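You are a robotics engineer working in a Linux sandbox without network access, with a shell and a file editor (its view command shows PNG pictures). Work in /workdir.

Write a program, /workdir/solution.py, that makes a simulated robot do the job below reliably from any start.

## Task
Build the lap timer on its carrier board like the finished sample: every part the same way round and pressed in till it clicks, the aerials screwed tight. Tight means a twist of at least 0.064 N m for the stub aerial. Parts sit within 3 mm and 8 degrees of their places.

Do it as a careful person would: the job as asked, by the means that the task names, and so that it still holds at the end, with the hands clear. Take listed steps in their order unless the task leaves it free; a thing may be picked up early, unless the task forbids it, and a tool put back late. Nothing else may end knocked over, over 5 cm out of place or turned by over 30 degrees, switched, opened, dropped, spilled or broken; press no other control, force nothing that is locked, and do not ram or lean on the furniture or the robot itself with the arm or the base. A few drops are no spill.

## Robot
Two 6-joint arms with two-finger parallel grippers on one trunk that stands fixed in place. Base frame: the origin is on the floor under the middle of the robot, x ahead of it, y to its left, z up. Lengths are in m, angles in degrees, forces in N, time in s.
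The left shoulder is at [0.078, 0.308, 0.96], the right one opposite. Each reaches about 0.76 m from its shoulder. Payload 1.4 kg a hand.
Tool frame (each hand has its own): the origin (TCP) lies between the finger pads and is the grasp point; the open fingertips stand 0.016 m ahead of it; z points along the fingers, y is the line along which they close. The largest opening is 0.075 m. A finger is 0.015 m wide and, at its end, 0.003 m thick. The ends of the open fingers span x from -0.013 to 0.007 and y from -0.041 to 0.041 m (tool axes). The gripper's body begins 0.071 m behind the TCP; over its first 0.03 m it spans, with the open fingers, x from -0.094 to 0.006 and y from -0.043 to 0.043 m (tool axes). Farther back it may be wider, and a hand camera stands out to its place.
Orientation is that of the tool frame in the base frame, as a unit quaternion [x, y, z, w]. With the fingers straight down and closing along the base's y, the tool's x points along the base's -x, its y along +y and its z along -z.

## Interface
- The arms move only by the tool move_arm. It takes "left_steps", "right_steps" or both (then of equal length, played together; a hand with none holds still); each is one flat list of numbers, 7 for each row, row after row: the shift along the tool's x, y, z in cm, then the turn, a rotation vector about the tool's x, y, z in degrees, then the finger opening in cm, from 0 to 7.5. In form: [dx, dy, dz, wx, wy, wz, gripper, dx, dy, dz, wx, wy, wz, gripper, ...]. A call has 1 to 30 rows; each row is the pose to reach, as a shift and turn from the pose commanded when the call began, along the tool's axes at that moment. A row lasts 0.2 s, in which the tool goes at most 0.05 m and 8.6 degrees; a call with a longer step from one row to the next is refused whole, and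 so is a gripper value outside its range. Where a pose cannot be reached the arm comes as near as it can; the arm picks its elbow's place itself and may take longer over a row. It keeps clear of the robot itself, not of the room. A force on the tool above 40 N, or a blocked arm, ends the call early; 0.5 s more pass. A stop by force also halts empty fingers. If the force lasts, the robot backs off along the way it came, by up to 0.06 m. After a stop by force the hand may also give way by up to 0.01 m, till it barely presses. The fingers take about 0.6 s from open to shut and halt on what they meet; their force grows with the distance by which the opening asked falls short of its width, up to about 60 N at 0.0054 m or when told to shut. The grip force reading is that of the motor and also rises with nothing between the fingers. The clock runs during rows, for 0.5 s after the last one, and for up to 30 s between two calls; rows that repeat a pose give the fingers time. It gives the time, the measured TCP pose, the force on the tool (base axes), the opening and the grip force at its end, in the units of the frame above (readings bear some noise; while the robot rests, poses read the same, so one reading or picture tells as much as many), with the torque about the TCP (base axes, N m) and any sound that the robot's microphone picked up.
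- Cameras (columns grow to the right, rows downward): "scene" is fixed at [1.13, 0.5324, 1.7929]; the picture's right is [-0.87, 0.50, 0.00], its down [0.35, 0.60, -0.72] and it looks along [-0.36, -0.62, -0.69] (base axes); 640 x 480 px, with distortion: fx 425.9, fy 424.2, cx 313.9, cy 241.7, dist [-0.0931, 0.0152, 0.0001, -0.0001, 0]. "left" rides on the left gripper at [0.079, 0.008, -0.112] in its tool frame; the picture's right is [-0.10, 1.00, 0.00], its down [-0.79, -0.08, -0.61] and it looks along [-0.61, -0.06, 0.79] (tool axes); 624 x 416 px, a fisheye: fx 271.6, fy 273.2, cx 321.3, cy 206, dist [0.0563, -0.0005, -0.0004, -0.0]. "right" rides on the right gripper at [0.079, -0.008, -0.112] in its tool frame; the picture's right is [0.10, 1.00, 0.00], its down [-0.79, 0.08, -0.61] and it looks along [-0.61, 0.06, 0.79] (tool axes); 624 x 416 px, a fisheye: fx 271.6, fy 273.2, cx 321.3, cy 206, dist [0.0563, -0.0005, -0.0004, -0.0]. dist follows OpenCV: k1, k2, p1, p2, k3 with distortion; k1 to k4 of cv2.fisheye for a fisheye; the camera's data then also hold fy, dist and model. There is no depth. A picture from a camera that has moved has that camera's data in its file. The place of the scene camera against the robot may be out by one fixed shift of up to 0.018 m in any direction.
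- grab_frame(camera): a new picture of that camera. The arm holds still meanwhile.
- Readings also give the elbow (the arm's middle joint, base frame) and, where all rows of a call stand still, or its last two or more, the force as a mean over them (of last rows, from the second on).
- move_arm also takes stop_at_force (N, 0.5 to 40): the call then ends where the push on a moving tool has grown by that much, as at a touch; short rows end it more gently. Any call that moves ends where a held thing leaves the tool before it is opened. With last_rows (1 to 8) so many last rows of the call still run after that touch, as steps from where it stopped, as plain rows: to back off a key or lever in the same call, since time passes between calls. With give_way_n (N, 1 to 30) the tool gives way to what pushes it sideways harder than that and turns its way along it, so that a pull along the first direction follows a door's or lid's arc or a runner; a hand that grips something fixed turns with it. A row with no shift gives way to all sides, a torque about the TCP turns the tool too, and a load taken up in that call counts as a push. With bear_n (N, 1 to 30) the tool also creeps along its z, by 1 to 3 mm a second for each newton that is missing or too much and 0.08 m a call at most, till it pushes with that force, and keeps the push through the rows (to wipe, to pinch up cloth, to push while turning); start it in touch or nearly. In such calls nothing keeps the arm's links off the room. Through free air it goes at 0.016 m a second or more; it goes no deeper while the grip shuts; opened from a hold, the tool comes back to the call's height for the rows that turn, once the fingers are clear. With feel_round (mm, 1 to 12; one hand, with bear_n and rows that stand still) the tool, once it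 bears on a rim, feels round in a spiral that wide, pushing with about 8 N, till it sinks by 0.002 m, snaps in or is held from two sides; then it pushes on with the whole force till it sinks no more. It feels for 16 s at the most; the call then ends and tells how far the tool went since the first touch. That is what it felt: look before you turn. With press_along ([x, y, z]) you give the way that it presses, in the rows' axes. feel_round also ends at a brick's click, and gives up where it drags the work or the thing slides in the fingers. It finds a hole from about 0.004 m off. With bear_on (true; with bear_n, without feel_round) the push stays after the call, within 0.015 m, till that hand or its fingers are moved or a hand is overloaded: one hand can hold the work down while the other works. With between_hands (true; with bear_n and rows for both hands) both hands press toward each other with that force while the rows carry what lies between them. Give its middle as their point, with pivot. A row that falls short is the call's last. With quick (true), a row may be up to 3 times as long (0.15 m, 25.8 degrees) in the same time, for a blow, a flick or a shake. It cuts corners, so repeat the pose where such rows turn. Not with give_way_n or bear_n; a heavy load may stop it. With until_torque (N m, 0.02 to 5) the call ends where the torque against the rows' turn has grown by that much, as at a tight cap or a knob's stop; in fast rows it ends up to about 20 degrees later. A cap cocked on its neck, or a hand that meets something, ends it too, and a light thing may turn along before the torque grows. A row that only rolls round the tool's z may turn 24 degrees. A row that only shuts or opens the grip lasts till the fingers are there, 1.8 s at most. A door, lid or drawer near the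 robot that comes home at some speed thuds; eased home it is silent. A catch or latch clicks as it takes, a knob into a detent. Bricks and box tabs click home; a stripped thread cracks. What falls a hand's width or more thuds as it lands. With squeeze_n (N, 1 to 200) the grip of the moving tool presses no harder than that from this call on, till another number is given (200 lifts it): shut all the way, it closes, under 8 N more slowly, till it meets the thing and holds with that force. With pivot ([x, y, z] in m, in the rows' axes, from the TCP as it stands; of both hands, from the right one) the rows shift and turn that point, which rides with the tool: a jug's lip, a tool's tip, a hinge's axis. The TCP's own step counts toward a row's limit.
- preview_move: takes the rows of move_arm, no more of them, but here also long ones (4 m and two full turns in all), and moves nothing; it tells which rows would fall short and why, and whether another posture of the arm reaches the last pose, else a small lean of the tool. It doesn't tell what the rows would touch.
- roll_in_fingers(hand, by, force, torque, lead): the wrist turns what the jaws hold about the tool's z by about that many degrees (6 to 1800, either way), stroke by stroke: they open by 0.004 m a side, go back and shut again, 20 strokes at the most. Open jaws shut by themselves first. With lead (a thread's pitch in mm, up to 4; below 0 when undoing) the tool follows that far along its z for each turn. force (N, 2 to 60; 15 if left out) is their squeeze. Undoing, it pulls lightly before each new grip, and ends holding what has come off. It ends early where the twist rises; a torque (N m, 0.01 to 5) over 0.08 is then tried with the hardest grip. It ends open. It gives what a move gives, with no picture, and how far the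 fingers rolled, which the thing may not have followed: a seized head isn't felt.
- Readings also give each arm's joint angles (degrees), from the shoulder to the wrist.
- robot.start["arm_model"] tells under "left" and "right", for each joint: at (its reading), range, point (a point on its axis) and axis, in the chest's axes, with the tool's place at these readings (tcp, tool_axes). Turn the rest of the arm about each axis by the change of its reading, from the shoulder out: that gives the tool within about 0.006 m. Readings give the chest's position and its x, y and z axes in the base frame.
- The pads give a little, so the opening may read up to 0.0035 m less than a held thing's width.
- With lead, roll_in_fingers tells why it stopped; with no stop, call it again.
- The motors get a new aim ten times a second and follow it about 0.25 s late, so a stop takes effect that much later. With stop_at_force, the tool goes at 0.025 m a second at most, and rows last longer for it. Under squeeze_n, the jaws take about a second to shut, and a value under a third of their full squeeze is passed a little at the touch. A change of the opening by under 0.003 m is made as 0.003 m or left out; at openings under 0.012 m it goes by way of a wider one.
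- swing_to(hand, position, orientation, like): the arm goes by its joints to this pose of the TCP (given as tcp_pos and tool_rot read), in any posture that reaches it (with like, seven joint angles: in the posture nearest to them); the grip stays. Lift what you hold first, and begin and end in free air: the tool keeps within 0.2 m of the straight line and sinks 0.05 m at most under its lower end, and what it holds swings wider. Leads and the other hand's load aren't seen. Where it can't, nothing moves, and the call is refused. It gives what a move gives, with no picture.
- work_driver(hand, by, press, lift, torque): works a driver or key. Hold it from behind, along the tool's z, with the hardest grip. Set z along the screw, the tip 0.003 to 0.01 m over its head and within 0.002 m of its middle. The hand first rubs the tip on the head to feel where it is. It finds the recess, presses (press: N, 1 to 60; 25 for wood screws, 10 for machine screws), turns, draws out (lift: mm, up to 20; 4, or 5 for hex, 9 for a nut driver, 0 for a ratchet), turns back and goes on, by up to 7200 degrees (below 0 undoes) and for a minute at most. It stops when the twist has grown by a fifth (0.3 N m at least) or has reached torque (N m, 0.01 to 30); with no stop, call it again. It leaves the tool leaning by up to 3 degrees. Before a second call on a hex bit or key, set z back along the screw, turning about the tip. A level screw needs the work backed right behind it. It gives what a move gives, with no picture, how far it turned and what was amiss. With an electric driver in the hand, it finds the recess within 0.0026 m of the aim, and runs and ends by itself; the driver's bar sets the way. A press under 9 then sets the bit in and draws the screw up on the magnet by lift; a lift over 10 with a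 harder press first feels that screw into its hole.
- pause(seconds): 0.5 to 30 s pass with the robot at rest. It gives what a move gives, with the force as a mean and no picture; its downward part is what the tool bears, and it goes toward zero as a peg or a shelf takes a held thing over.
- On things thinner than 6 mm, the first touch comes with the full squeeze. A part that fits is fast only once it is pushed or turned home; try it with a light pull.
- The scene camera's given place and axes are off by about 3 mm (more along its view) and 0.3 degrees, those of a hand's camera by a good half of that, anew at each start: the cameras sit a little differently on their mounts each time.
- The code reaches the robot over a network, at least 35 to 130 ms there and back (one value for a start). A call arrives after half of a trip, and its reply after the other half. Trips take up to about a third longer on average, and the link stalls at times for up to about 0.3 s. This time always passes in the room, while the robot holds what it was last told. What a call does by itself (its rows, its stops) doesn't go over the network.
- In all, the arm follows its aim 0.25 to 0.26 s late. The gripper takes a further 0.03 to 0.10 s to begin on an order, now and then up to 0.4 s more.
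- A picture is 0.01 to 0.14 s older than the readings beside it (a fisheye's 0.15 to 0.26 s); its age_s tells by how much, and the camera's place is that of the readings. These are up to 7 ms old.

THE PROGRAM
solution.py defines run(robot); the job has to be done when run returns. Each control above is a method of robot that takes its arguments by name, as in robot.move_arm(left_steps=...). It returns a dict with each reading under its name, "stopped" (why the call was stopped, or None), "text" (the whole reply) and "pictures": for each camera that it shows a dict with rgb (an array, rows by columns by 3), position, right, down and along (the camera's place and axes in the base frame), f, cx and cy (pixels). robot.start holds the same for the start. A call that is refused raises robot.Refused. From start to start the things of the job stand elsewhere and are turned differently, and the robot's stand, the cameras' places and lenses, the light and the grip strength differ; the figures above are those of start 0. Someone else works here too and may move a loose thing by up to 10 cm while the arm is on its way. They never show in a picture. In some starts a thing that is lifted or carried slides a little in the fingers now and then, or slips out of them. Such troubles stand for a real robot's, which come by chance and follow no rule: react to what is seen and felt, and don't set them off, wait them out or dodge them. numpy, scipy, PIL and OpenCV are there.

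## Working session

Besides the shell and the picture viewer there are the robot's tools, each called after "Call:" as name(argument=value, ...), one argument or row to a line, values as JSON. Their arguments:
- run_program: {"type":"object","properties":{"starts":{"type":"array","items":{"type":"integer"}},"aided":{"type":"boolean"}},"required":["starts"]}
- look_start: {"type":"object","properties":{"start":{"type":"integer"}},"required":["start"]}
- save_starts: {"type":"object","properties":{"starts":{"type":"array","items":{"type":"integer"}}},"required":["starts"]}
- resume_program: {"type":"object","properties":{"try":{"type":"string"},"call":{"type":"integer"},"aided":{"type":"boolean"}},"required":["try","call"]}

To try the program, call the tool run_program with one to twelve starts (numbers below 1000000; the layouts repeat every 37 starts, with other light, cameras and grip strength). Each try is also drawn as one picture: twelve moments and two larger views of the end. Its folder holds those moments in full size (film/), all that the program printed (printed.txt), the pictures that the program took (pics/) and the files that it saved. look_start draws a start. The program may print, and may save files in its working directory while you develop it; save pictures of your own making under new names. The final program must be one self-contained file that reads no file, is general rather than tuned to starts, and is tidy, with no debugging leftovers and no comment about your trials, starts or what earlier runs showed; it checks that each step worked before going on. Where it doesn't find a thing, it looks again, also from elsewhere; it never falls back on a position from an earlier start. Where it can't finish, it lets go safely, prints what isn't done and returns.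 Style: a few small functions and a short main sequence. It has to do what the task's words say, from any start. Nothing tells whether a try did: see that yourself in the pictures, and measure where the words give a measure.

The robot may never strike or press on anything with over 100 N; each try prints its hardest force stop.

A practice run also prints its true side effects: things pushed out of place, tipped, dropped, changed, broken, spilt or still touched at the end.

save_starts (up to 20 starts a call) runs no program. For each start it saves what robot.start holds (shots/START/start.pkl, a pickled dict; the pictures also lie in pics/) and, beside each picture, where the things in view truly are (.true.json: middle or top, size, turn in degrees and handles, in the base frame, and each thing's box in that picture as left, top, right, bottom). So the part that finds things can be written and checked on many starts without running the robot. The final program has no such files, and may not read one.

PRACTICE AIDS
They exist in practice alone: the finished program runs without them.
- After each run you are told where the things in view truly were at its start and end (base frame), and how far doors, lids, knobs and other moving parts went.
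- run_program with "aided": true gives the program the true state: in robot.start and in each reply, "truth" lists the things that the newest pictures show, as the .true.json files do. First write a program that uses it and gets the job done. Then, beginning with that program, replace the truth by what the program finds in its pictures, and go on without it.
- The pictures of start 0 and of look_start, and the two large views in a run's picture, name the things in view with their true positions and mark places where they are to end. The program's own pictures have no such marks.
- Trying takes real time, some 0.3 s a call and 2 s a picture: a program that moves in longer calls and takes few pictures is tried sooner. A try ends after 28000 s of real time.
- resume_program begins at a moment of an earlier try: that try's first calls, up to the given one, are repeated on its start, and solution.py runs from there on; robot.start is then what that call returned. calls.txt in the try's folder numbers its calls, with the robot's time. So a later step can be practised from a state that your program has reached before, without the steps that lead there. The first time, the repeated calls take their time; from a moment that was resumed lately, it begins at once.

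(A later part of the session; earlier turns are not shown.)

```bash
cd /workdir && cat src/e_arm.py
```

```text
# ---------------------------------------------------------------- the arms

DOWN = turn('y', 180)
WRIST = np.array([-44, 0, -166.3])
UPPER_ARM, FOREARM, ELBOW_KINK = 264.0, np.hypot(245, 60), np.degrees(np.arctan2(60, 245))
LIMITS = np.array([(-100, 75), (-60, 117), (ELBOW_KINK + 5, 170), (-87.5, 87.5), (3, 177), (-117.5, 117.5)]).T
STIFFNESS = np.array([80, 80, 80, 10, 10, 10]) * 1e3  # N mm per radian
FRICTION, RUN_UP = .27, 1.0  # how far a joint lags in its direction of motion, and the way that brings this about
LONGEST_PUSH = 180  # a command that lies farther beyond the hand counts as blocked
PARKED = np.array([-50, 5, 100, 70, 90, 0.])

# Unknowns of an arm: six joint offsets, the camera's shift and turn on its mount, three joints' sag, two links' lengths.
ERROR_SPREAD = np.r_[1.2, [2] * 5, 1.2, 1.2, 1.7, [.15] * 3, .4, .7, 2, 4, 4]
USUAL_SAG = np.array([0, 1.8, 7.5])


def forward(side, joints, longer=(0, 0)):
    q = np.moveaxis(joints, -1, 0)
    return (at(60, 300 * side, 960) @ turn('z', -side * q[0]) @ at(20) @ turn('y', q[1]) @ at(z=UPPER_ARM + longer[0])
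            @ turn('y', q[2] - 90 - ELBOW_KINK) @ at(FOREARM + longer[1]) @ turn('y', q[3] - 90 + ELBOW_KINK) @ at(z=-74)
            @ turn('x', side * (q[4] - 90)) @ turn('z', side * q[5]) @ DOWN @ at(*-WRIST))


def inverse(side, pose, longer=(0, 0)):
    """The joints for a pose in the base frame, and how much farther the arm could stretch."""
    upper, fore = UPPER_ARM + longer[0], FOREARM + longer[1]
    x, y, z = np.moveaxis(origin(pose) + pose[..., :3, :3] @ WRIST - [60, 300 * side, 960], -1, 0)
    heading = np.degrees(np.arctan2(y, x))
    hand = turn('z', -heading) @ pose @ DOWN
    pitch = np.arctan2(hand[..., 0, 2], hand[..., 2, 2])
    lean, roll = -np.arcsin(np.clip(hand[..., 1, 2], -1, 1)), np.arctan2(hand[..., 1, 0], hand[..., 1, 1])
    out, up = np.hypot(x, y) - 20 + 74 * np.sin(pitch), z + 74 * np.cos(pitch)
    bend = np.arccos(np.clip((out ** 2 + up ** 2 - upper ** 2 - fore ** 2) / (2 * upper * fore), -1, .996))
    shoulder = np.degrees(np.arctan2(out, up) - np.arctan2(fore * np.sin(bend), upper + fore * np.cos(bend)))
    elbow = np.degrees(bend) + ELBOW_KINK
    joints = np.stack([-side * heading, shoulder, elbow, np.degrees(pitch) - shoulder - elbow + 180,
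                       90 + side * np.degrees(lean), side * np.degrees(roll)], -1)
    return joints, upper + fore - np.hypot(out, up)


def misreading(joints, errors):
    """By how much the joints truly stand off their readings."""
    upper, fore, hand = np.moveaxis(np.radians(np.cumsum(joints[..., 1:4], -1)), -1, 0)
    wrist_load = .1 * np.sin(hand)
    elbow_load = wrist_load + .454 * np.sin(fore - np.radians(ELBOW_KINK))
    loads = np.stack([elbow_load + .792 * np.sin(upper), elbow_load, wrist_load], -1)
    offsets = errors[:6] + np.zeros_like(joints)
    offsets[..., 1:4] += (USUAL_SAG + errors[12:15]) * loads
    return offsets


def pointing(point, yaw=0.0, pitch=0.0):
    """A hand pose with level jaws: straight down, leant forward by pitch, then turned by yaw."""
    return at(*point) @ turn('z', yaw) @ turn('y', -np.asarray(pitch)) @ DOWN


def hull_points(opening):
    """Points all over the hand's surface and its camera."""
    points = [(x, y, z) for x, z in ((95, -96), (97, -130), (60, -96), (35, -85), (8, -71), (20, -150), (-50, -150))
              for y in (-24, -12, 0, 12, 24)]
    depths = np.r_[16, 13, 9, 4, -4, -13, -25, -38, -48, -71]
    for side in (1, -1):
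        rings = finger_rings(opening, side).reshape(len(FINGER), -1)
        rings = np.stack([np.interp(-depths, -FINGER[:, 0], column) for column in rings.T], 1).reshape(-1, 4, 3)
        points += [*rings.reshape(-1, 3), *(rings[:, 1] + rings[:, 2]) / 2, *(rings[:2, 0] + rings[:2, 3]) / 2]
    return np.array(points, float)


class Arm:
    """One arm with its camera. It is moved by true poses; what it is told makes up for its known errors."""

    def __init__(self, rig, name, side):
        self.rig, self.name, self.side = rig, name, side
        self.lens = Lens(rig.robot.start['pictures'][name])
        self.errors = np.zeros(len(ERROR_SPREAD))
        self.tcp_sightings = []
        self.opening = 75.0
        self.load = np.zeros((0, 3))
        self.note(rig.robot.start)
        self.aim, self.lag, self.stopped = self.joints, np.zeros(6), None

    def note(self, reply):
        axes = Rotation.from_quat(reply[self.name + '_tool_rot']).as_matrix()
        self.joints = inverse(self.side, frame(axes, np.multiply(reply[self.name + '_tcp_pos'], 1e3)))[0]
        self.width = reply[self.name + '_grip_width'] * 1e3
        self.force = np.array(reply[self.name + '_contact_force'])
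        self.torque = np.array(reply[self.name + '_ft_torque'])

    def mount(self, errors):
        nominal = at(78.9, 7.7 * self.side, -112.3) @ turn('z', 90 + 5.6 * self.side) @ turn('x', -37.75)
        return nominal @ step(errors[6:12])

    def pose_at(self, joints):
        return self.rig.base @ forward(self.side, joints + misreading(joints, self.errors), self.errors[15:])

    @property
    def pose(self):
        return self.pose_at(self.joints)

    def solve(self, pose):
        """The joints to tell for a pose, or for the nearest one within reach."""
        joints = inverse(self.side, inv(self.rig.base) @ pose, self.errors[15:])[0]
        return np.clip(joints - misreading(joints - misreading(joints, self.errors), self.errors), *LIMITS)

    def slack(self, poses):
        """How far poses are from the arm's limits, in degrees, with 2 mm of reach counted as one."""
        joints, stretch = inverse(self.side, inv(self.rig.base) @ poses, self.errors[15:])
        joints = joints - misreading(joints, self.errors)
        return np.minimum(np.minimum(joints - LIMITS[0], LIMITS[1] - joints).min(-1), stretch / 2)

    def rows(self, start, path, stride, swing=8.0):
        """Spaces rows along a path of joints, by at most so many mm and degrees."""
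        path = np.vstack([start, path])
        path = np.linspace(path[:-1], path[1:], 6, axis=1).reshape(-1, 6)
        poses = forward(self.side, path)
        steps = gap(poses[:-1], poses[1:])
        effort = np.r_[0, np.cumsum(np.maximum(norm(steps[:, :3], axis=1) / stride, norm(steps[:, 3:], axis=1) / swing))]
        marks = np.linspace(0, effort[-1], int(effort[-1]) + 2)[1:]
        return np.stack([np.interp(marks, effort, column) for column in path.T], 1)

    def send(self, rows, **options):
        """Plays rows of joints. Gives the sounds heard."""
        heard = ''
        for chunk in np.array_split(rows, (len(rows) + 29) // 30):
            steps = gap(forward(self.side, self.aim), forward(self.side, chunk))
            steps = np.c_[steps[:, :3] / 10, steps[:, 3:], np.full(len(chunk), self.opening / 10)]
            reply = self.rig.robot.move_arm(**{self.name + '_steps': steps.ravel().tolist()}, **options)
            self.note(reply)
            self.aim, self.stopped = chunk[-1], reply['stopped'] or any('out of reach' in key for key in reply)
            heard += str(reply.get('heard') or '')
            if self.stopped:
                self.renew()
                break
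        return heard

    def renew(self):
        """Commands the pose in which the hand is, as the command is not known after a stop."""
        self.aim = np.clip(self.joints, *LIMITS)
        pose = forward(self.side, self.aim)
        with suppress(self.rig.robot.Refused):
            self.note(self.rig.robot.swing_to(
                hand=self.name, position=(origin(pose) / 1e3).tolist(), like=np.insert(self.aim, 2, 0).tolist(),
                orientation=Rotation.from_matrix(pose[:3, :3]).as_quat().tolist()))

    def play(self, path, stride=40.0, swing=8.0, rest=1, **options):
        rows = self.rows(self.aim, path, stride, swing)
        return self.send(np.vstack([rows, *[rows[-1]] * rest]), **options)

    def line(self, start, end):
        change = gap(start, end)
        shares = np.linspace(0, 1, 13)[1:]
        return self.solve(np.array([start @ step(change * share) for share in shares]))

    def go(self, *poses, **options):
        """Moves through the poses in straight lines."""
        poses = [self.pose_at(self.aim), *poses]
        return self.play(np.vstack([self.line(a, b) for a, b in zip(poses, poses[1:])]), **options)

    def lower(self, pose, height, touching=False):
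        """Comes straight down to a pose, and learns by how much the joints lag there. Gives the shift that is left.

        A run-up makes every joint arrive from a known side, so that its friction acts alike each time.
        """
        path = self.solve(at(z=np.linspace(height, 0, 5)) @ pose)
        way = np.sign(path[-1] - path[0] + .1)
        path = np.clip(path + self.lag + way * FRICTION, *LIMITS)
        run_up = np.clip(path[0] - way * (RUN_UP - way * (path[-1] - path[0])).clip(0), *LIMITS)
        self.send(np.vstack([self.rows(self.aim, path[0], 15), run_up, run_up, self.rows(run_up, path, 7), path[-1]]))
        miss = origin(pose) - origin(self.pose)
        change = self.solve(at(z=-miss[2] * touching) @ pose) - self.joints
        self.lag = np.clip(self.lag + change * (.5 if touching else 1), -1.5, 1.5)
        return miss

    def hover(self, pose):
        """Travels to a pose in free air and comes down to it as it will come down to the work below."""
        self.travel(at(z=12) @ pose, rest=0)
        self.lag = np.zeros(6)
        self.lower(pose, 12)

    def lift(self, height, stride=15):
        self.go(at(z=height) @ self.pose, stride=stride)

    def raised(self, poses):
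        """The poses, lifted till the hand and its load clear all that stands on the bench."""
        points = np.r_[hull_points(self.width), self.load] @ np.swapaxes(poses[:, :3, :3], 1, 2) + origin(poses)[:, None]
        need = (height_at(self.rig.skyline, points) - points[..., 2]).max(1)
        return at(z=maximum_filter1d(need, 5).clip(0)) @ poses

    def travel(self, pose, **options):
        """Goes up, across by the joints and down to a pose."""
        start = self.pose_at(self.aim)
        across = self.raised(self.pose_at(np.linspace(self.aim, self.solve(pose), 25)))
        self.play(np.vstack([self.line(start, across[0]), self.solve(across), self.line(across[-1], pose)]), **options)
        if self.stopped:
            self.go(*self.raised(self.pose[None]))
            raise Trouble('the %s arm was stopped on its way' % self.name)

    def park(self):
        if np.abs(self.aim - PARKED).max() > 3:
            self.travel(self.pose_at(PARKED), stride=48, rest=0)

    def grip(self, opening, **options):
        self.opening = opening
        return self.play(self.aim, **options)

    def pushing(self, joints, point, force):
        """The command with which the soft joints, held at these angles, push straight down on a point."""
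        changes = self.pose_at(joints + np.eye(6) * 1e-3) @ inv(self.pose_at(joints))
        per_newton = np.degrees((point[2] - changes[:, 2] @ np.r_[point, 1]) / np.radians(1e-3) / STIFFNESS)
        commands = np.clip(joints + per_newton * np.linspace(0, force, 60)[:, None], LIMITS[0] - [0, 0, 4, 0, 0, 0], LIMITS[1])
        ahead = norm(origin(forward(self.side, commands)) - origin(forward(self.side, joints)), axis=1)
        return commands[ahead < LONGEST_PUSH][-1]

    def look(self):
        picture = self.rig.robot.grab_frame(camera=self.name)['pictures'][self.name]
        left, _, right = np.linalg.svd(np.stack([picture['right'], picture['down'], picture['along']], 1))
        camera = frame(left @ right, np.multiply(picture['position'], 1e3))
        self.joints = inverse(self.side, camera @ inv(self.mount(np.zeros(12))))[0]
        mount = self.mount(self.errors)
        return View(picture['rgb'], self.lens, self.pose @ mount, mount, self.width, self.joints)

    def viewpoint(self, point, distance, yaws=(0, 20, -20), steepest=-10):
        """An easy pose from which the point shows well clear of the fingers."""
        shoulder = put(self.rig.base, [60, 300 * self.side, 960])
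        heading = np.degrees(np.arctan2(*(point - shoulder)[1::-1]))
        pitch, yaw = (a.ravel() for a in np.meshgrid(np.arange(steepest, 56, 4), yaws))
        mount = self.mount(self.errors)
        poses = pointing(point, heading + yaw, pitch) @ at(*-put(mount @ turn('x', 19), [0, 0, distance]))
        return self.raised(poses[[np.argmin(pitch + np.abs(yaw) / 5 + 9 * np.maximum(8 - self.slack(poses), 0))]])[0]


def locate_carrier(picture):
    """The base frame in the carrier's, roughly, from the green board and the pink mat in the scene picture."""
    xs, ys = np.arange(200, 900, 2), np.arange(-800, 600, 2)
    ground = np.stack(np.broadcast_arrays(xs[:, None], ys, CARRIER_HEIGHT), -1) / 1e3 - picture['position']
    seen = ground.reshape(-1, 3) @ np.stack([picture['right'], picture['down'], picture['along']], 1)
    matrix = np.array([[picture['f'], 0, picture['cx']], [0, picture['fy'], picture['cy']], [0, 0, 1]])
    pixels = cv2.projectPoints(seen, np.zeros(3), np.zeros(3), matrix, np.array(picture['dist'], float))[0]
    top = cv2.remap(picture['rgb'], pixels.reshape(len(xs), len(ys), 2).astype(F32), None, cv2.INTER_LINEAR) + F32(8)
    red, green, blue = np.moveaxis(top, -1, 0)

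    def count(mask, length, width):
        return cv2.boxFilter(mask.astype(F32), -1, (width // 2, length // 2), normalize=False)

    board, mat = (green > 1.12 * blue) & (green > 1.02 * red), (red > 1.15 * green) & (blue > green)
    score = 2 * count(board, 140, 220) - count(board, 170, 250) + np.roll(count(mat, 126, 280), (36, 144), (0, 1)) / 2
    row, column = np.unravel_index(score.argmax(), score.shape)
    return at(-xs[row], -ys[column], -CARRIER_HEIGHT)


class Rig:
    """Both arms and where the robot stands against the carrier."""

    def __init__(self, robot):
        self.robot = robot
        self.base = locate_carrier(robot.start['pictures']['scene'])
        self.arms = Arm(self, 'right', -1), Arm(self, 'left', 1)
        self.sightings = {arm: [] for arm in self.arms}
        self.skyline = np.full(MAP_SIZE, 80, F32)

    def use(self, arm):
        for other in self.arms:
            if other is not arm:
                other.park()

    def learn(self, arm, view, information):
        """Fits the robot's stand and the arms' errors to all the camera poses that the carrier has shown."""
        weights = np.linalg.cholesky(inv(inv(information + np.eye(6) * 1e-4) + inv(spread(.9, .9, .9, .3, .3, .3)))).T
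        self.sightings[arm].append((view.joints, inv(view.camera), weights))

        def unpack(x):
            return turn('z', x[2]) @ at(x[0], x[1], -CARRIER_HEIGHT), np.split(x[3:], 2)

        def misses(x):
            (base, both), terms = unpack(x), [x[2:3] / .25]
            for a, errors in zip(self.arms, both):
                terms.append(errors / ERROR_SPREAD)
                if self.sightings[a]:
                    joints, boards, trust = map(np.array, zip(*self.sightings[a]))
                    cameras = base @ forward(a.side, joints + misreading(joints, errors), errors[15:]) @ a.mount(errors)
                    terms.append((trust @ gap(np.eye(4), cameras @ boards)[..., None]).ravel())
                    terms.append((origin(inv(a.mount(errors))) - np.median(a.tcp_sightings, 0)) / [.15, .3, .8])
            return np.concatenate(terms)

        yaw = gap(np.eye(4), self.base)[5]
        x = np.r_[origin(turn('z', -yaw) @ self.base)[:2], yaw, self.arms[0].errors, self.arms[1].errors]
        x = least_squares(misses, x, method='lm').x
        self.base, (self.arms[0].errors, self.arms[1].errors) = unpack(x)

    def calibrate(self, arm):
        """Looks at the carrier from several sides to learn the arm's errors."""
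        self.use(arm)
        for y, distance, yaws, steepest in ((20, 250, [0], 5), (0, 200, [-45, -30], 10), (40, 190, [40, 25], 20),
                                            (30, 185, [0], 42), (50, 220, [-20, 20], -10)):
            arm.travel(arm.viewpoint(np.array([-10, y * arm.side, 0]), distance, np.multiply(yaws, arm.side), steepest))
            view = arm.look()
            arm.tcp_sightings.append(finger_offset(view, arm.mount(np.zeros(12))))
            information = register(view, CARRIER, reaches=(12,) if self.sightings[arm] else (50, 12), doubt=20)
            if information is not None:
                self.learn(arm, view, information)
        if len(self.sightings[arm]) < 2:
            raise Trouble('the %s hand did not find the carrier board' % arm.name)
```

```bash
cd /workdir && cat src/h_job.py
```

```text
# ---------------------------------------------------------------- taking parts and fitting them

SQUEEZE = 60
PUSH = 28
# Offsets for one try after the other: along the camera's line of sight, which it judges least well, and across.
DITHER = ((0, 0), (0, 0), (1, 0), (-1, 0), (0, .8), (0, -.8), (2, 0), (-2, 0))


class Hold:
    """A part on its way in a hand."""

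    def __init__(self, bench, arm, part, grasp):
        self.bench, self.arm, self.part, self.grasp = bench, arm, part, grasp
        self.kind, self.intended = part.kind, grasp.pose
        self.drift = np.eye(4)  # from the pictures' frame to that of the arm's readings

    def take(self):
        arm, part, grasp = self.arm, self.part, self.grasp
        self.bench.rig.use(arm)
        arm.opening = grasp.width + PLAY
        arm.hover(at(z=26) @ part.pose @ grasp.pose)
        view = self.bench.look(arm)
        tilt = .7 if abs(part.pose[2, :3]).max() > .998 else 5
        prior = spread(3, 3, 1.2 if view.information is not None else 2.5, tilt, tilt, 6, pose=inv(part.pose) @ at(*part.middle))
        match, part.pose = self.bench.locate(view, part, part.pose, prior)
        if match < .3:
            raise Trouble('the %s is not where it was' % self.kind.name)
        hand = arm.pose @ inv(view.tool) @ part.pose @ grasp.pose
        miss = arm.lower(hand, 26)
        if np.abs(miss).max() > 2:
            miss = arm.lower(hand, 26)
        grasp.pose = self.intended = grasp.pose @ at(*-(miss @ hand[:3, :3]) * [1, 0, 1])
        arm.grip(0, squeeze_n=SQUEEZE)
        arm.load = put(inv(grasp.pose), corners(self.kind.solids))
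        self.bench.loose.remove(part)
        self.check_grip()
        arm.lift(30)
        self.sight()

    def check_grip(self):
        if not -3.6 < self.arm.width - self.grasp.width < 1.5:
            raise Trouble('the hand does not hold the %s squarely' % self.kind.name)

    def sight(self):
        """Measures the part in the fingers, and the hand against the carrier."""
        arm, part = self.arm, self.part
        self.check_grip()
        part.pose = arm.pose @ inv(self.grasp.pose)
        view = self.bench.look(arm, [part])
        self.drift = arm.pose @ inv(view.tool)
        part.pose = view.tool @ inv(self.grasp.pose)
        prior = spread(2, .7, 2, 1.5, 3, 1.5, pose=self.intended @ at(z=12))
        match, part.pose = self.bench.locate(view, part, view.tool @ inv(self.intended), prior, 6)
        self.grasp.pose = inv(part.pose) @ view.tool
        return match

    def hand(self, pose):
        return self.drift @ pose @ self.grasp.pose

    def offset(self, seat):
        """The part's shift and turn from a pose on the carrier, in the carrier's axes."""
        level = self.bench.carrier @ at(*origin(seat))
        return gap(level, self.part.pose @ inv(seat) @ at(*origin(seat)))

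    def let_go(self):
        self.arm.grip(self.arm.width + PLAY)
        self.arm.load = np.zeros((0, 3))
        self.arm.lift(26, 12)

    def set_down(self, pose):
        self.drift = np.eye(4)
        self.arm.hover(at(z=9) @ self.hand(pose))
        self.check_grip()
        self.arm.lower(at(z=-5) @ self.hand(pose), 16, True)
        self.let_go()
        self.part.pose = pose
        self.bench.loose.append(self.part)

    def approach(self, mouth):
        self.drift = np.eye(4)
        self.arm.hover(at(z=7) @ self.hand(self.bench.carrier @ mouth))
        self.sight()

    def land(self, mouth):
        """Lowers the part onto a pose on the carrier till a picture shows it there, or sunk in below it."""
        for tolerance in (.6, .7, .9, 1.2):
            self.arm.lower(at(z=-1.2) @ self.hand(self.bench.carrier @ mouth), 13, True)
            self.sight()
            miss = self.offset(mouth)
            if miss[2] < -2 or norm(miss[:2]) + abs(miss[5]) * .15 * (not self.kind.round) < tolerance * (1 + (self.kind is CELL)):
                return

    def push(self, seat):
        """Pushes the part down and eases off. Tells whether it clicked."""
        arm, resting = self.arm, self.arm.joints
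        seated = arm.solve(at(z=-self.offset(seat)[2]) @ arm.pose)
        heard = arm.play(arm.pushing(resting, self.drift[:3] @ np.r_[self.part.middle, 1], PUSH), 16, 5, rest=2)
        clicked = 'snap' in heard or 'click' in heard
        arm.play(seated if clicked else resting, 30, rest=0)
        return clicked

    def plug(self, seat):
        """Feels for the socket from picture to picture and pushes till the part clicks in."""
        mouth = at(z=self.kind.rim) @ seat
        self.approach(mouth)
        sight = origin(mouth) - origin(mouth @ self.grasp.pose @ at(79, 0, -112))
        heading = turn('z', np.degrees(np.arctan2(sight[1], sight[0])))
        for offset in DITHER:
            self.land(at(*put(heading, [*offset, 0])) @ mouth)
            if self.push(seat):
                return
        raise Trouble('the %s did not click in' % self.kind.name)


def choose(bench, kind, seat):
    """The loose part of this kind that is easiest to bring to the seat, the arm for it and the grasp."""
    steps = [(part, *Planner(bench, kind, seat, part).first_step(part)) for part in bench.loose if part.kind is kind]
    return min(steps, key=lambda step: step[2].cost, default=None)


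def install(bench, kind, seat):
    for attempt in range(6):
        part, arm, grasp = choose(bench, kind, bench.carrier @ seat)
        centre = part.middle
        bench.scan(bench.look_at(arm, centre, 170), centre, 60)
        part = min((p for p in bench.loose if p.kind is kind), key=lambda p: norm(p.middle - centre))
        planner = Planner(bench, kind, bench.carrier @ seat, part)
        arm, grasp = planner.first_step(part)
        hold = Hold(bench, arm, part, grasp)
        hold.take()
        goal, seated = planner.goal(arm, grasp)
        if not seated:
            hold.set_down(goal)
            continue
        goal = seat @ inv(planner.seat) @ goal
        hold.screw(goal, planner.at_seat) if kind is AERIAL else hold.plug(goal)
        hold.sight()
        hold.let_go()
        part.pose = goal
        bench.fitted.append(part)
        bench.update_skyline()
        return


ORDER = [(FUSE, 0), (BUZZER, 0), *[(kind, row) for kind in (AERIAL, RECEIVER) for row in (1, 2, 0, 3)],
         *[(kind, 0) for kind in (POWER, DISPLAY, PROCESSOR, LOGGER, CELL)], (CELL, 1), (KNOB, 0), (START_CAP, 0), (STOP_CAP, 0)]


def run(robot):
    bench = Bench(Rig(robot))
    for arm in bench.rig.arms:
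        bench.rig.calibrate(arm)
        bench.survey(arm)
    for kind, index in ORDER:
        install(bench, kind, kind.seats[index])
```

```bash
cd /workdir && cat src/d_detect.py
```

```text
# ---------------------------------------------------------------- finding loose parts

PITCH = 1.5  # mm between the samples of a patch
MAP_START, MAP_SIZE = np.array([-340, -800]), (600, 1400)


@dataclass(eq=False)
class Part:
    kind: Kind
    pose: np.ndarray
    quality: float = 1.0

    @property
    def middle(self):
        return put(self.pose, [0, 0, self.kind.size[2] / 2])

    @property
    def solids(self):
        return moved(self.pose, self.kind.solids)


def height_map(solids, ground=None):
    """The height of the solids over each square millimetre."""
    heights = np.full(MAP_SIZE, -200, F32) if ground is None else ground.copy()
    for solid in solids:
        low = np.clip(np.floor(solid.corners.min(0)[:2]) - MAP_START, 0, MAP_SIZE).astype(int)
        high = np.clip(np.ceil(solid.corners.max(0)[:2]) + 1 - MAP_START, 0, MAP_SIZE).astype(int)
        x, y = np.ogrid[low[0]:high[0], low[1]:high[1]]
        top, bottom = np.inf, -np.inf
        for (a, b, c), offset in zip(solid.normals, solid.offsets):
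            level = (offset - a * (x + MAP_START[0]) - b * (y + MAP_START[1])) / (c if abs(c) > 1e-6 else 1e-6)
            top, bottom = (top, np.maximum(bottom, level)) if c < -1e-6 else (np.minimum(top, level), bottom)
        cells = heights[low[0]:high[0], low[1]:high[1]]
        np.maximum(cells, np.where(top >= bottom, top, -200), out=cells)
    return heights


def height_at(heights, points):
    rows, columns = (np.clip(points[..., i] - (MAP_START[i] - .5), 0, MAP_SIZE[i] - 1).astype(int) for i in (0, 1))
    return heights[rows, columns]


def tray_shift(view):
    """How far the kit tray stands from its drawn place. Its top is less yellow than the bench."""
    low, high = TRAY[0].corners.min(0), TRAY[0].corners.max(0)
    x, y = (np.arange(low[i] - 22, high[i] + 23) for i in (0, 1))
    pixels = view.pixel(np.stack(np.broadcast_arrays(x[:, None], y, high[2]), -1)).astype(F32)
    yellow, clear = (cv2.remap(image.astype(F32), pixels, None, cv2.INTER_LINEAR)
                     for image in (tones(blur(view.rgb.astype(F32), 1))[..., 2], view.clear))
    shift = []
    for image, usable in ((yellow, clear), (yellow.T, clear.T)):
        rise = ((image[4:] - image[:-4]).clip(-.08, .08) * usable[4:] * usable[:-4])[:, 35:-35].sum(1)
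        shift.append(np.convolve(rise[-41:] - rise[:41], [1, 2, 1], 'same').argmax() - 20)
    return shift


def rests(kind):
    """The ways in which a part can lie on a level top, the usual ones first."""
    sides = [turn('y', 90) @ turn('z', spin) for spin in ((0,) if kind.round else (0, 90, 180, 270)[:4 // kind.symmetry])]
    ways = [np.eye(4), turn('y', 180), *sides]
    if kind in (CELL, AERIAL):
        ways = [sides[0], ways[0]]
    ways = [way @ at(z=-kind.size[2] / 2) for way in ways]
    return [at(z=-put(way, corners(kind.solids))[:, 2].min()) @ way for way in ways]


def unlike(seen, colour, darker, brighter):
    """Under 1 where a tone could be this colour in some light."""
    strength = norm(colour[1:]) + 1e-6
    along = seen[..., 1:] @ colour[1:] / strength - strength
    across = seen[..., 1:] @ (colour[:0:-1] * [1, -1]) / strength
    light = seen[..., 0] - colour[0]
    off = np.maximum(np.maximum(-light - darker, light - brighter), 0)
    return (along / (.25 + .45 * strength)) ** 2 + (across / (.25 + .15 * strength)) ** 2 + (off / .45) ** 2


def outlines(kind, turns, plane, steps):
    """A part in each orientation as seen square to a plane: twice the colour's number, plus one if it faces up."""
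    to_part = (np.swapaxes(turns[:, :3, :3], 1, 2) @ plane[:3, :3]).astype(F32)
    grid = np.stack(np.broadcast_arrays(steps, steps[:, None], 1), -1).astype(F32)
    shape = (len(turns), len(steps), len(steps))
    depth, face, colours = np.full(shape, np.inf, F32), np.full(shape, -1, np.int8), {}
    for solid in moved(at(z=-kind.size[2] / 2), kind.solids):
        outline = solid.corners @ to_part[..., :2]
        inside = (steps >= outline.min(1)[..., None]) & (steps <= outline.max(1)[..., None])
        which, row, column = np.nonzero(inside[:, 1, :, None] & inside[:, 0, None])
        normals = (solid.normals @ to_part + 1e-6).astype(F32).T
        slope = normals[2][:, which]
        cuts = (solid.offsets.astype(F32)[:, None] - normals[0][:, which] * grid[row, column, 0]
                - normals[1][:, which] * grid[row, column, 1]) / slope
        entries = np.where(slope < 0, cuts, -np.inf)
        entry = entries.max(0)
        hit = (entry < np.where(slope < 0, np.inf, cuts).min(0)) & (entry < depth[which, row, column])
        numbers = [2 * colours.setdefault(tuple(colour), len(colours)) for colour in solid.colours]
        looks, place = numbers + (turns[:, 2, :3] @ solid.normals.T > .5), (which[hit], row[hit], column[hit])
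        depth[place], face[place] = entry[hit], looks[which[hit], entries[:, hit].argmax(0)]
    return face, list(colours)


class Scan:
    """A picture parted into bench and things, in which parts are sought one after the other."""

    def __init__(self, view, tray, board):
        self.view, self.ground = view, height_map([TABLE, MAT, tray[0]])
        eye = inv(view.camera)
        tops = ([TABLE], [MAT], tray)
        bodies = [(solids, eye) for solids in (*tops, FIXTURES, board)]
        drawing = Drawing(view.lens, bodies, np.s_[0:view.lens.size[1], 0:view.lens.size[0]])
        body = drawing.body[drawing.face[:, :, 0]]
        self.points = put(view.camera, np.moveaxis(drawing.rays[..., 0], 0, -1) / (drawing.nearness[..., :1] + 1e-6))
        self.known = view.clear & (grow(np.uint8((body < 0) | (body > 2)), 1) == 0)
        image = blur(view.rgb.astype(F32), .6)
        areas = [(self.known & (body == i), colour) for i, colour in enumerate((WOOD, PINK, PLANK))]
        areas = [(area, colour, np.median(image[area], 0)) for area, colour in areas if area.sum() > 300]
        gain = np.average([usual / colour for _, colour, usual in areas] + [np.ones(3)], 0,
                          [area.sum() for area, _, _ in areas] + [1])
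        self.tones = tones(image / gain)
        self.thing = self.known.astype(F32)
        for area, _, usual in areas:
            near = grow(np.uint8(area), 4) > 0
            self.thing[near] = np.minimum(self.thing, self.unlike_top(area, tones(usual / gain)))[near]
        self.taken = np.zeros_like(self.thing)

    def unlike_top(self, area, usual):
        """How much each pixel differs from this top as it looks nearby, in glare or in shade."""
        shaded = unlike(self.tones, usual, .5, .2) * 4
        plain = area * (shaded < .6)
        for _ in range(5):
            weight = (plain * area).astype(F32)
            local = (blur(self.tones * weight[..., None], 5) + usual * 1e-3) / (blur(weight, 5) + 1e-3)[..., None]
            differs = (((self.tones - local) / [.28, .16, .2]) ** 2).sum(2)
            plain = (differs < .3) | (shaded < .3)
        return np.minimum(np.minimum(differs, shaded), 1)

    def patch(self, point):
        """Samples the picture on a plane through the point that faces the camera."""
        along = point - origin(self.view.camera)
        across = np.cross(along, [.01, 0, 1])
        axes = np.stack([across, np.cross(along, across), along], 1)
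        self.plane = frame(axes / norm(axes, axis=0), point)
        steps = np.arange(-36, 37) * PITCH
        grid = put(self.plane, np.stack(np.broadcast_arrays(steps, steps[:, None], 0), -1))
        pixels = self.view.pixel(grid).astype(F32)
        seen, thing, known, taken = (cv2.remap(image.astype(F32), pixels, None, cv2.INTER_LINEAR)
                                     for image in (self.tones, self.thing, self.known, self.taken))
        self.sample, self.gains = (seen, thing, known, taken), {}

    def gain(self, colour, upward):
        """What each sample of the patch says for a face of this colour."""
        if (colour, upward) not in self.gains:
            seen, thing, known, taken = self.sample
            misfit = np.minimum(unlike(seen, tones(np.multiply(colour, 1 if upward else SIDE_LIGHT)), .2, .2), 1)
            self.gains[colour, upward] = (thing - .8 * misfit) * known * (1 - taken) - .3 * taken - .05 * (1 - known)
        return self.gains[colour, upward]

    def match(self, kind, turns, reach):
        """For each of a part's orientations its best score in the patch, its shift there and its area."""
        half = int(norm(kind.size) / 2 / PITCH)
        reach = min(reach, 36 - half)
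        steps = np.arange(-half, half + 1) * PITCH
        face, looks = outlines(kind, turns, self.plane, steps)
        scores, edge = 0, 36 - half - reach
        for index in np.unique(face)[1:]:
            gain = self.gain(looks[index // 2], index % 2)[edge:73 - edge, edge:73 - edge].astype(F32)
            used = (face == index).any(0)
            shifted = np.lib.stride_tricks.sliding_window_view(gain, (2 * reach + 1,) * 2)[used]
            scores = scores + (face[:, used] == index).astype(F32) @ shifted.reshape(len(shifted), -1)
        shifts = (np.stack(np.divmod(scores.argmax(1), 2 * reach + 1)[::-1], 1) - reach) * PITCH
        return scores.max(1), shifts, (face >= 0).sum((1, 2))

    def rest_on_ground(self, kind, attitude, shift):
        """The pose in which the part lies on the ground, on the line of sight through this shift."""
        eye, middle = origin(self.view.camera), put(self.plane, [*shift, 0])
        points = put(attitude, corners(kind.solids) - [0, 0, kind.size[2] / 2])
        for _ in range(2):
            under = np.maximum(height_at(self.ground, middle + points * [.6, .6, 1]), BENCH)
            level = attitude[2, :3].max() > .995 or attitude[2, :3].min() < -.995
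            height = (np.median(under) if level else under.min()) - points[:, 2].min()
            middle = eye + (middle - eye) * (height - eye[2]) / (middle[2] - eye[2])
        return at(*middle) @ attitude @ at(z=-kind.size[2] / 2)

    def guesses(self, kind):
        """The likeliest few orientations of a part in the patch: (score, orientation, shift)."""
        yaws = turn('z', np.arange(0, 360, 20))
        ways = [frame(way[:3, :3], (0, 0, 0)) for way in rests(kind)]
        turns = [(yaws[:len(yaws) // kind.symmetry + 1] if abs(way[2, 2]) > .5 else yaws) @ way for way in ways]
        odds = np.concatenate([np.full(len(t), 1 if i == 0 or kind.round or kind is FUSE else .9) for i, t in enumerate(turns)])
        turns = np.concatenate(turns)
        scores, shifts, _ = self.match(kind, turns, 12 if max(kind.size) > 30 else 8)
        return [(scores[i] * odds[i], turns[i], shifts[i]) for i in np.argsort(-scores * odds)[:3]]

    def polish(self, kind, attitude, shift):
        """Turns and tilts a guess to its best score. Gives the score and the part."""
        self.patch(self.rest_on_ground(kind, attitude, shift)[:3] @ [0, 0, kind.size[2] / 2, 1])
        start, up = attitude, attitude[2, :3]
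        for size in (16, 10, 10, 6, 3):
            turns = np.array([start] + [turn(axis, size * way) @ attitude for axis in 'zxy' for way in (1, -1)] + [attitude])
            scores, shifts, areas = self.match(kind, turns, 3)
            tilts = np.degrees(np.arccos(np.clip(turns[:, 2, :3] @ up, -1, 1)))
            scores = scores - areas * (.015 * (tilts > 1) + .0012 * tilts)
            best = scores.argmax()
            attitude = turns[best]
        return scores[best], Part(kind, self.rest_on_ground(kind, attitude, shifts[best]), scores[best] / areas[best])

    def best_part(self, point, kinds):
        self.patch(point)
        plane = self.plane
        guesses = sorted(((*guess, kind) for kind in kinds for guess in self.guesses(kind)), key=lambda g: -g[0])
        results = []
        for score, attitude, shift, kind in guesses[:6]:
            if score > max(.75 * guesses[0][0], 15):
                self.plane = plane
                results.append(self.polish(kind, attitude, shift))
        return max(results, key=lambda r: r[0])[1] if results else None

    def parts(self, kinds, centre, radius):
        """All parts of these kinds that lie within the radius."""
        x, y = self.points[..., 0], self.points[..., 1]
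        open_ground = (np.hypot(x - centre[0], y - centre[1]) < radius) & (x < 130) & (y > -640)
        sigma = 4.5 * self.view.lens.focal[0] / norm(centre - origin(self.view.camera))
        found = []
        for _ in range(30):
            heat = blur(self.thing * (1 - self.taken), sigma) * open_ground
            peak = np.unravel_index(heat.argmax(), heat.shape)
            if heat[peak] < .4:
                break
            sight = self.points[peak] - origin(self.view.camera)
            part = self.best_part(self.points[peak] + sight * 7 / sight[2], kinds)
            if part and part.quality > .35:
                outline = cv2.convexHull(self.view.pixel(corners(part.solids)).round().astype(np.int32))
                cv2.fillConvexPoly(self.taken, outline, 1)
                found.append(part)
                if self.taken[peak]:
                    continue
            open_ground &= norm(self.points - self.points[peak], axis=-1) > 9
        return found
```

```bash
cd /workdir && cat src/f_plan.py src/g_bench.py
```

```text
# ---------------------------------------------------------------- planning how to take and put a part

PLAY = 9       # how much wider than a part the jaws open
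REGRASP = 7    # the cost of setting a part down and taking it anew
BLOCKED = 30   # the cost of having to clear another part away


@dataclass
class Grasp:
    """The hand's pose in a part's frame, the part's width between the jaws and what speaks against it; or arrays."""
    pose: np.ndarray
    width: np.ndarray
    cost: np.ndarray


def grasps(kind):
    ways = []
    for depth in (2.5, 4, 6.5):
        pads = at(z=depth - FINGER[0, 0])
        for spin in range(0, 360 // kind.symmetry, 15 if kind.round else 90):
            ways += [(turn('z', spin) @ pointing((0, 0, hold), 0, angle) @ pads, kind.size[1 - spin // 90 % 2], 5 / depth)
                     for hold in kind.holds for angle in range(-180, 180, 5)]
        if kind in (CELL, AERIAL):
            ways += [(at(z=kind.size[2] / 2) @ turn('x', way) @ pads, kind.size[2], 3 + 5 / depth) for way in (90, -90)]
    return Grasp(*map(np.array, zip(*ways)))


def hand_points(hands, width):
    """Points on hands that open and shut round this width, lowered by a margin that grows toward the wrist."""
    shut = hull_points(width)
    points = np.r_[hull_points(width + PLAY), shut[shut[:, 2] > 0]].astype(F32)
    placed = points @ np.swapaxes(hands[:, :3, :3], 1, 2).astype(F32) + origin(hands)[:, None].astype(F32)
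    placed[..., 2] -= np.interp(-points[:, 2], [-13, 40, 95], [.3, 2, 5])
    return placed


class Terrain:
    """What is in a hand's way: fixed things forbid a pose, loose ones and a narrow miss make it dearer."""

    def __init__(self, fixed, loose):
        self.heights = height_map([solid for part in loose for solid in part.solids], fixed)
        self.layers = np.dstack([grow(fixed, 2)] + [grow(self.heights, margin) for margin in (2, 4, 7, 11)])

    def cost(self, hands, width):
        points = hand_points(hands, width)
        depths = (height_at(self.layers, points) - points[..., 2:]).max(1)
        return np.where(depths[:, 0] > 0, np.inf, (depths[:, 1:] / 1.5).clip(0, 1) @ [BLOCKED, 4, 1.5, .5])

    def free_spots(self, radius, reserved):
        """The roomiest level spot near the front in each stretch of the bench."""
        heights = self.heights
        uneven = (grow(heights, 1) + grow(-heights, 1) > .5) | (heights < BENCH - 1) | (heights > 3) | reserved
        room = cv2.distanceTransform(np.uint8(~uneven), cv2.DIST_L2, 5) - radius
        x, y = np.indices(MAP_SIZE) + MAP_START[:, None, None]
        merit = np.where((room > 4) & (x < 30) & ((x < -75) | (abs(y) > 115)), room.clip(0, 22) - x / 8, -np.inf)
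        spots = []
        for middle in range(-420, 300, 85):
            stretch = np.s_[:, middle - 35 - MAP_START[1]:middle + 35 - MAP_START[1]]
            best = np.unravel_index(merit[stretch].argmax(), merit[stretch].shape)
            if merit[stretch][best] > -np.inf:
                spots.append([array[stretch][best] for array in (x, y, heights)])
        return spots


class Planner:
    """Finds the cheapest way for a part to its seat, by way of free spots on the bench if need be.

    Without a seat the way ends on any free spot.
    """

    def __init__(self, bench, kind, seat, without=None, reserved=False):
        self.bench, self.kind, self.seat, self.reserved = bench, kind, seat, reserved
        self.arms, self.grasps = bench.rig.arms, grasps(kind)
        self.twins = turn('z', np.arange(kind.symmetry) * 360 / kind.symmetry)
        fixed, loose = bench.fixed_heights(), [part for part in bench.loose if part is not without]
        self.terrain = Terrain(fixed, loose)
        self.direct = np.full((len(self.arms), len(self.grasps.cost)), np.inf)
        if seat is not None:
            seated = moved(seat, kind.solids)
            own_bay = grow(height_map(seated), 6) > -100
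            self.at_seat = Terrain(np.where(own_bay, F32(corners(seated)[:, 2].min() + kind.floor), fixed), loose)
            self.direct = np.array([self.seating(arm, self.grasps).min(0) for arm in self.arms])

    def costs(self, arm, poses, grasp, terrain, lean=.65):
        """What holding the part costs, by its pose, by its turns that look alike and by the grasp."""
        twins = poses[:, None] @ self.twins
        upward = np.einsum('pti,gij->jptg', twins[..., 2, :3].astype(F32), grasp.pose[:, :3, :3].astype(F32))
        place = np.array(np.nonzero((abs(upward[1]) < lean) & (upward[2] < -.1) & (upward[0] < .7)))
        hands = twins[place[0], place[1]] @ grasp.pose[place[2]]
        slack = arm.slack(hands)
        place, hands, slack = place[:, slack > 1], hands[slack > 1], slack[slack > 1]
        cost = 3 * hands[:, 2, 0] ** 2 + 12 * hands[:, 2, 1] ** 2 + 4 * (1 - slack / 14).clip(0) ** 2
        for width in np.unique(grasp.width):
            these = np.flatnonzero(grasp.width[place[2]] == width)
            for chunk in np.array_split(these, len(these) // 3000 + 1):
                cost[chunk] += terrain.cost(hands[chunk], width)
        for failed in self.bench.failures:
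            cost += 5 * np.exp(-(((hands - failed)[:, :3] / [.6, .6, .6, 25]) ** 2).sum((1, 2)))
        table = np.full(upward.shape[1:], np.inf, F32)
        table[tuple(place)] = cost
        return table

    def seating(self, arm, grasp):
        by_the_ends = abs(grasp.pose[:, 2, 1]) > .5
        costs = self.costs(arm, self.seat[None], grasp, self.at_seat)[0] + np.where(by_the_ends, np.inf, 0)
        if self.kind is AERIAL:  # the hand needs room to turn it clockwise
            worst = np.maximum.accumulate([np.roll(costs, turns, 0) for turns in range(9)])
            costs = worst[2] + 1.5 * (worst[3:] > costs + 6).sum(0)
        return costs

    @cached_property
    def stages(self):
        """The poses in which the part may be set down, what the way on from each costs, and that for each grasp."""
        kind, poses, risks = self.kind, [], []
        for spot in self.terrain.free_spots(max(kind.size) / 2 + 4, self.reserved):
            for rest in rests(kind):
                if rest[2, 2] > -.5 and not (kind is CELL and rest[2, 2] > .5):
                    yaws = range(0, 360 // (kind.symmetry if rest[2, 2] > .5 else 1), 30)
                    poses += [at(*spot) @ turn('z', yaw) @ rest for yaw in yaws]
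                    risks += [0 if np.allclose(rest, rests(kind)[0]) or kind is FUSE else 5] * len(yaws)
        poses = np.array(poses).reshape(-1, 4, 4)
        holding = np.array([self.costs(arm, poses, self.grasps, self.terrain, .1).min(1) for arm in self.arms])
        onward, by_grasp = np.add(risks, REGRASP), self.direct
        for _ in range(3):
            if self.seat is not None:
                onward = np.add(risks, REGRASP) + (holding + (by_grasp + self.grasps.cost)[:, None]).min((0, 2))
            by_grasp = np.minimum(self.direct, (holding + onward[:, None]).min(1, initial=np.inf))
        return poses, onward, by_grasp

    def first_step(self, part):
        """The cost of the whole way, the arm that takes the part, and its grasp."""
        taking = np.array([self.costs(arm, part.pose[None], self.grasps, self.terrain)[0] for arm in self.arms])
        totals = taking + self.grasps.cost + self.direct[:, None]
        if totals.min() > self.direct.min() + REGRASP + 4 or self.seat is None:
            totals = taking + self.grasps.cost + self.stages[2][:, None]
        arm, twin, index = np.unravel_index(totals.argmin(), totals.shape)
        grasp = Grasp(self.twins[twin] @ self.grasps.pose[index], self.grasps.width[index], totals.min())
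        return self.arms[arm], grasp

    def goal(self, arm, grasp, may_seat=True):
        """Where the held part is to go next, and whether that is its seat."""
        grasp = Grasp(grasp.pose[None], np.array([grasp.width]), 0)
        seating = self.seating(arm, grasp)[:, 0] if may_seat and self.seat is not None else np.array([np.inf])
        if seating.min() > self.direct.min() + REGRASP + 4 or seating.min() == np.inf:
            poses, onward, _ = self.stages
            staging = self.costs(arm, poses, grasp, self.terrain, .2)[..., 0] + np.minimum(onward, 200)[:, None]
            if staging.min(initial=np.inf) < seating.min():
                pose, twin = np.unravel_index(staging.argmin(), staging.shape)
                return poses[pose] @ self.twins[twin], False
        if seating.min() == np.inf:
            raise Trouble('there is no place for the %s as it is held' % self.kind.name)
        return self.seat @ self.twins[seating.argmin()], True


# ---------------------------------------------------------------- keeping track of the bench

RIGHT_STATIONS = ((-10, -170), (-90, -90), (-90, -230), (-90, -370), (-70, -510))
LEFT_STATIONS = ((-110, 30), (-90, 160), (-80, 280), (10, 230))
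ANGLES = (((0, 20, -20), -10), ((40, 25), 10), ((-40, -25), 10), ((0, 20, -20), 22))


class Bench:
    """What the robot knows of the loose parts, the fitted ones and all that stands about."""

    def __init__(self, rig):
        self.rig, self.loose, self.fitted = rig, [], []
        self.tray, self.carrier = TRAY, np.eye(4)  # fitted parts' poses are given on the carrier
        self.failures = []  # hand poses with which a step went wrong
        self.furniture = height_map([TABLE, MAT, *FIXTURES])

    def board(self):
        return CARRIER + [solid for part in self.fitted for solid in part.solids]

    def fixed_heights(self):
        return height_map(self.tray + moved(self.carrier, self.board()), self.furniture)

    def update_skyline(self):
        heights = height_map([solid for part in self.loose for solid in part.solids], self.fixed_heights())
        self.rig.skyline = cv2.dilate(heights.clip(22), np.ones((51, 51))) + 20

    def look(self, arm, held=()):
        """A picture, placed by the carrier where that is near. Follows the carrier if it has slid."""
        view = arm.look()
        read, others = view.camera, [(part.kind.solids, inv(self.carrier) @ part.pose) for part in held]
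        distance = norm((origin(view.tool) - origin(self.carrier))[:2] / [1.3, 1])
        for reaches in ((16,), (45, 12))[:int(distance < 180) + int(distance < 110)]:
            view.camera = inv(self.carrier) @ read
            view.information = register(view, self.board(), others, reaches)
            if view.information is not None:
                x, y, _, _, _, yaw = gap(np.eye(4), read @ inv(view.camera))
                slid = gap(self.carrier, at(x, y) @ turn('z', yaw))
                if distance < 110 and norm(slid * [1, 1, 0, 0, 0, 2]) > 8:
                    self.carrier = at(x, y) @ turn('z', yaw)
                view.camera = self.carrier @ view.camera
                return view
        view.camera = read
        return view

    def look_at(self, arm, point, distance, angle=0):
        self.rig.use(arm)
        arm.opening = 75
        arm.travel(arm.viewpoint(point, distance, *ANGLES[angle % len(ANGLES)]))
        return self.look(arm)

    def scan(self, view, centre, radius):
        """Renews the loose parts round a point from a picture."""
        kinds = [kind for kind in KINDS if sum(part.kind is kind for part in self.fitted) < len(kind.seats)]
        found = Scan(view, self.tray, moved(self.carrier, self.board())).parts(kinds, centre, radius)
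        found = [part for part in found if view.shows(part.solids)]
        self.loose = found + [old for old in self.loose if all(norm(old.middle - new.middle) > 13 for new in found)
                              and not (norm((old.middle - centre)[:2]) < radius - 12 and view.shows(old.solids))]
        self.update_skyline()

    def survey(self, arm, angle=0):
        """Looks over the arm's half of the bench."""
        points = [np.array([x, y, 0.]) for x, y in (LEFT_STATIONS if arm.side > 0 else RIGHT_STATIONS)]
        views = [self.look_at(arm, point, 250, angle) for point in points]
        for view in views * (angle == 0):
            if view.information is None:
                view.information = register(view, SAMPLE, doubt=10)
            if view.information is not None:
                self.rig.learn(arm, view, view.information)
        if arm.side > 0:
            self.tray = moved(at(*np.median([tray_shift(view) for view in views[1:]], 0)), TRAY)
        for view, point in zip(views, points):
            self.scan(view, point, 125)

    def locate(self, view, part, guess, prior, reach=10):
        """Fits a part to a picture near its last pose. Gives how well it matches, and the pose."""
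        near = [(other.kind.solids, other.pose) for other in self.loose
                if other is not part and norm(other.middle - part.middle) < 70]
        things = [(self.board(), self.carrier), *near]
        scenery = things + [([TABLE, MAT, *self.tray], np.eye(4))]
        start = likeness(view, part.kind.solids, part.pose, scenery, reach)[1]
        pose = align(view, part.kind.solids, start, guess, prior, things)[0]
        return likeness(view, part.kind.solids, pose, scenery)[0], pose
```

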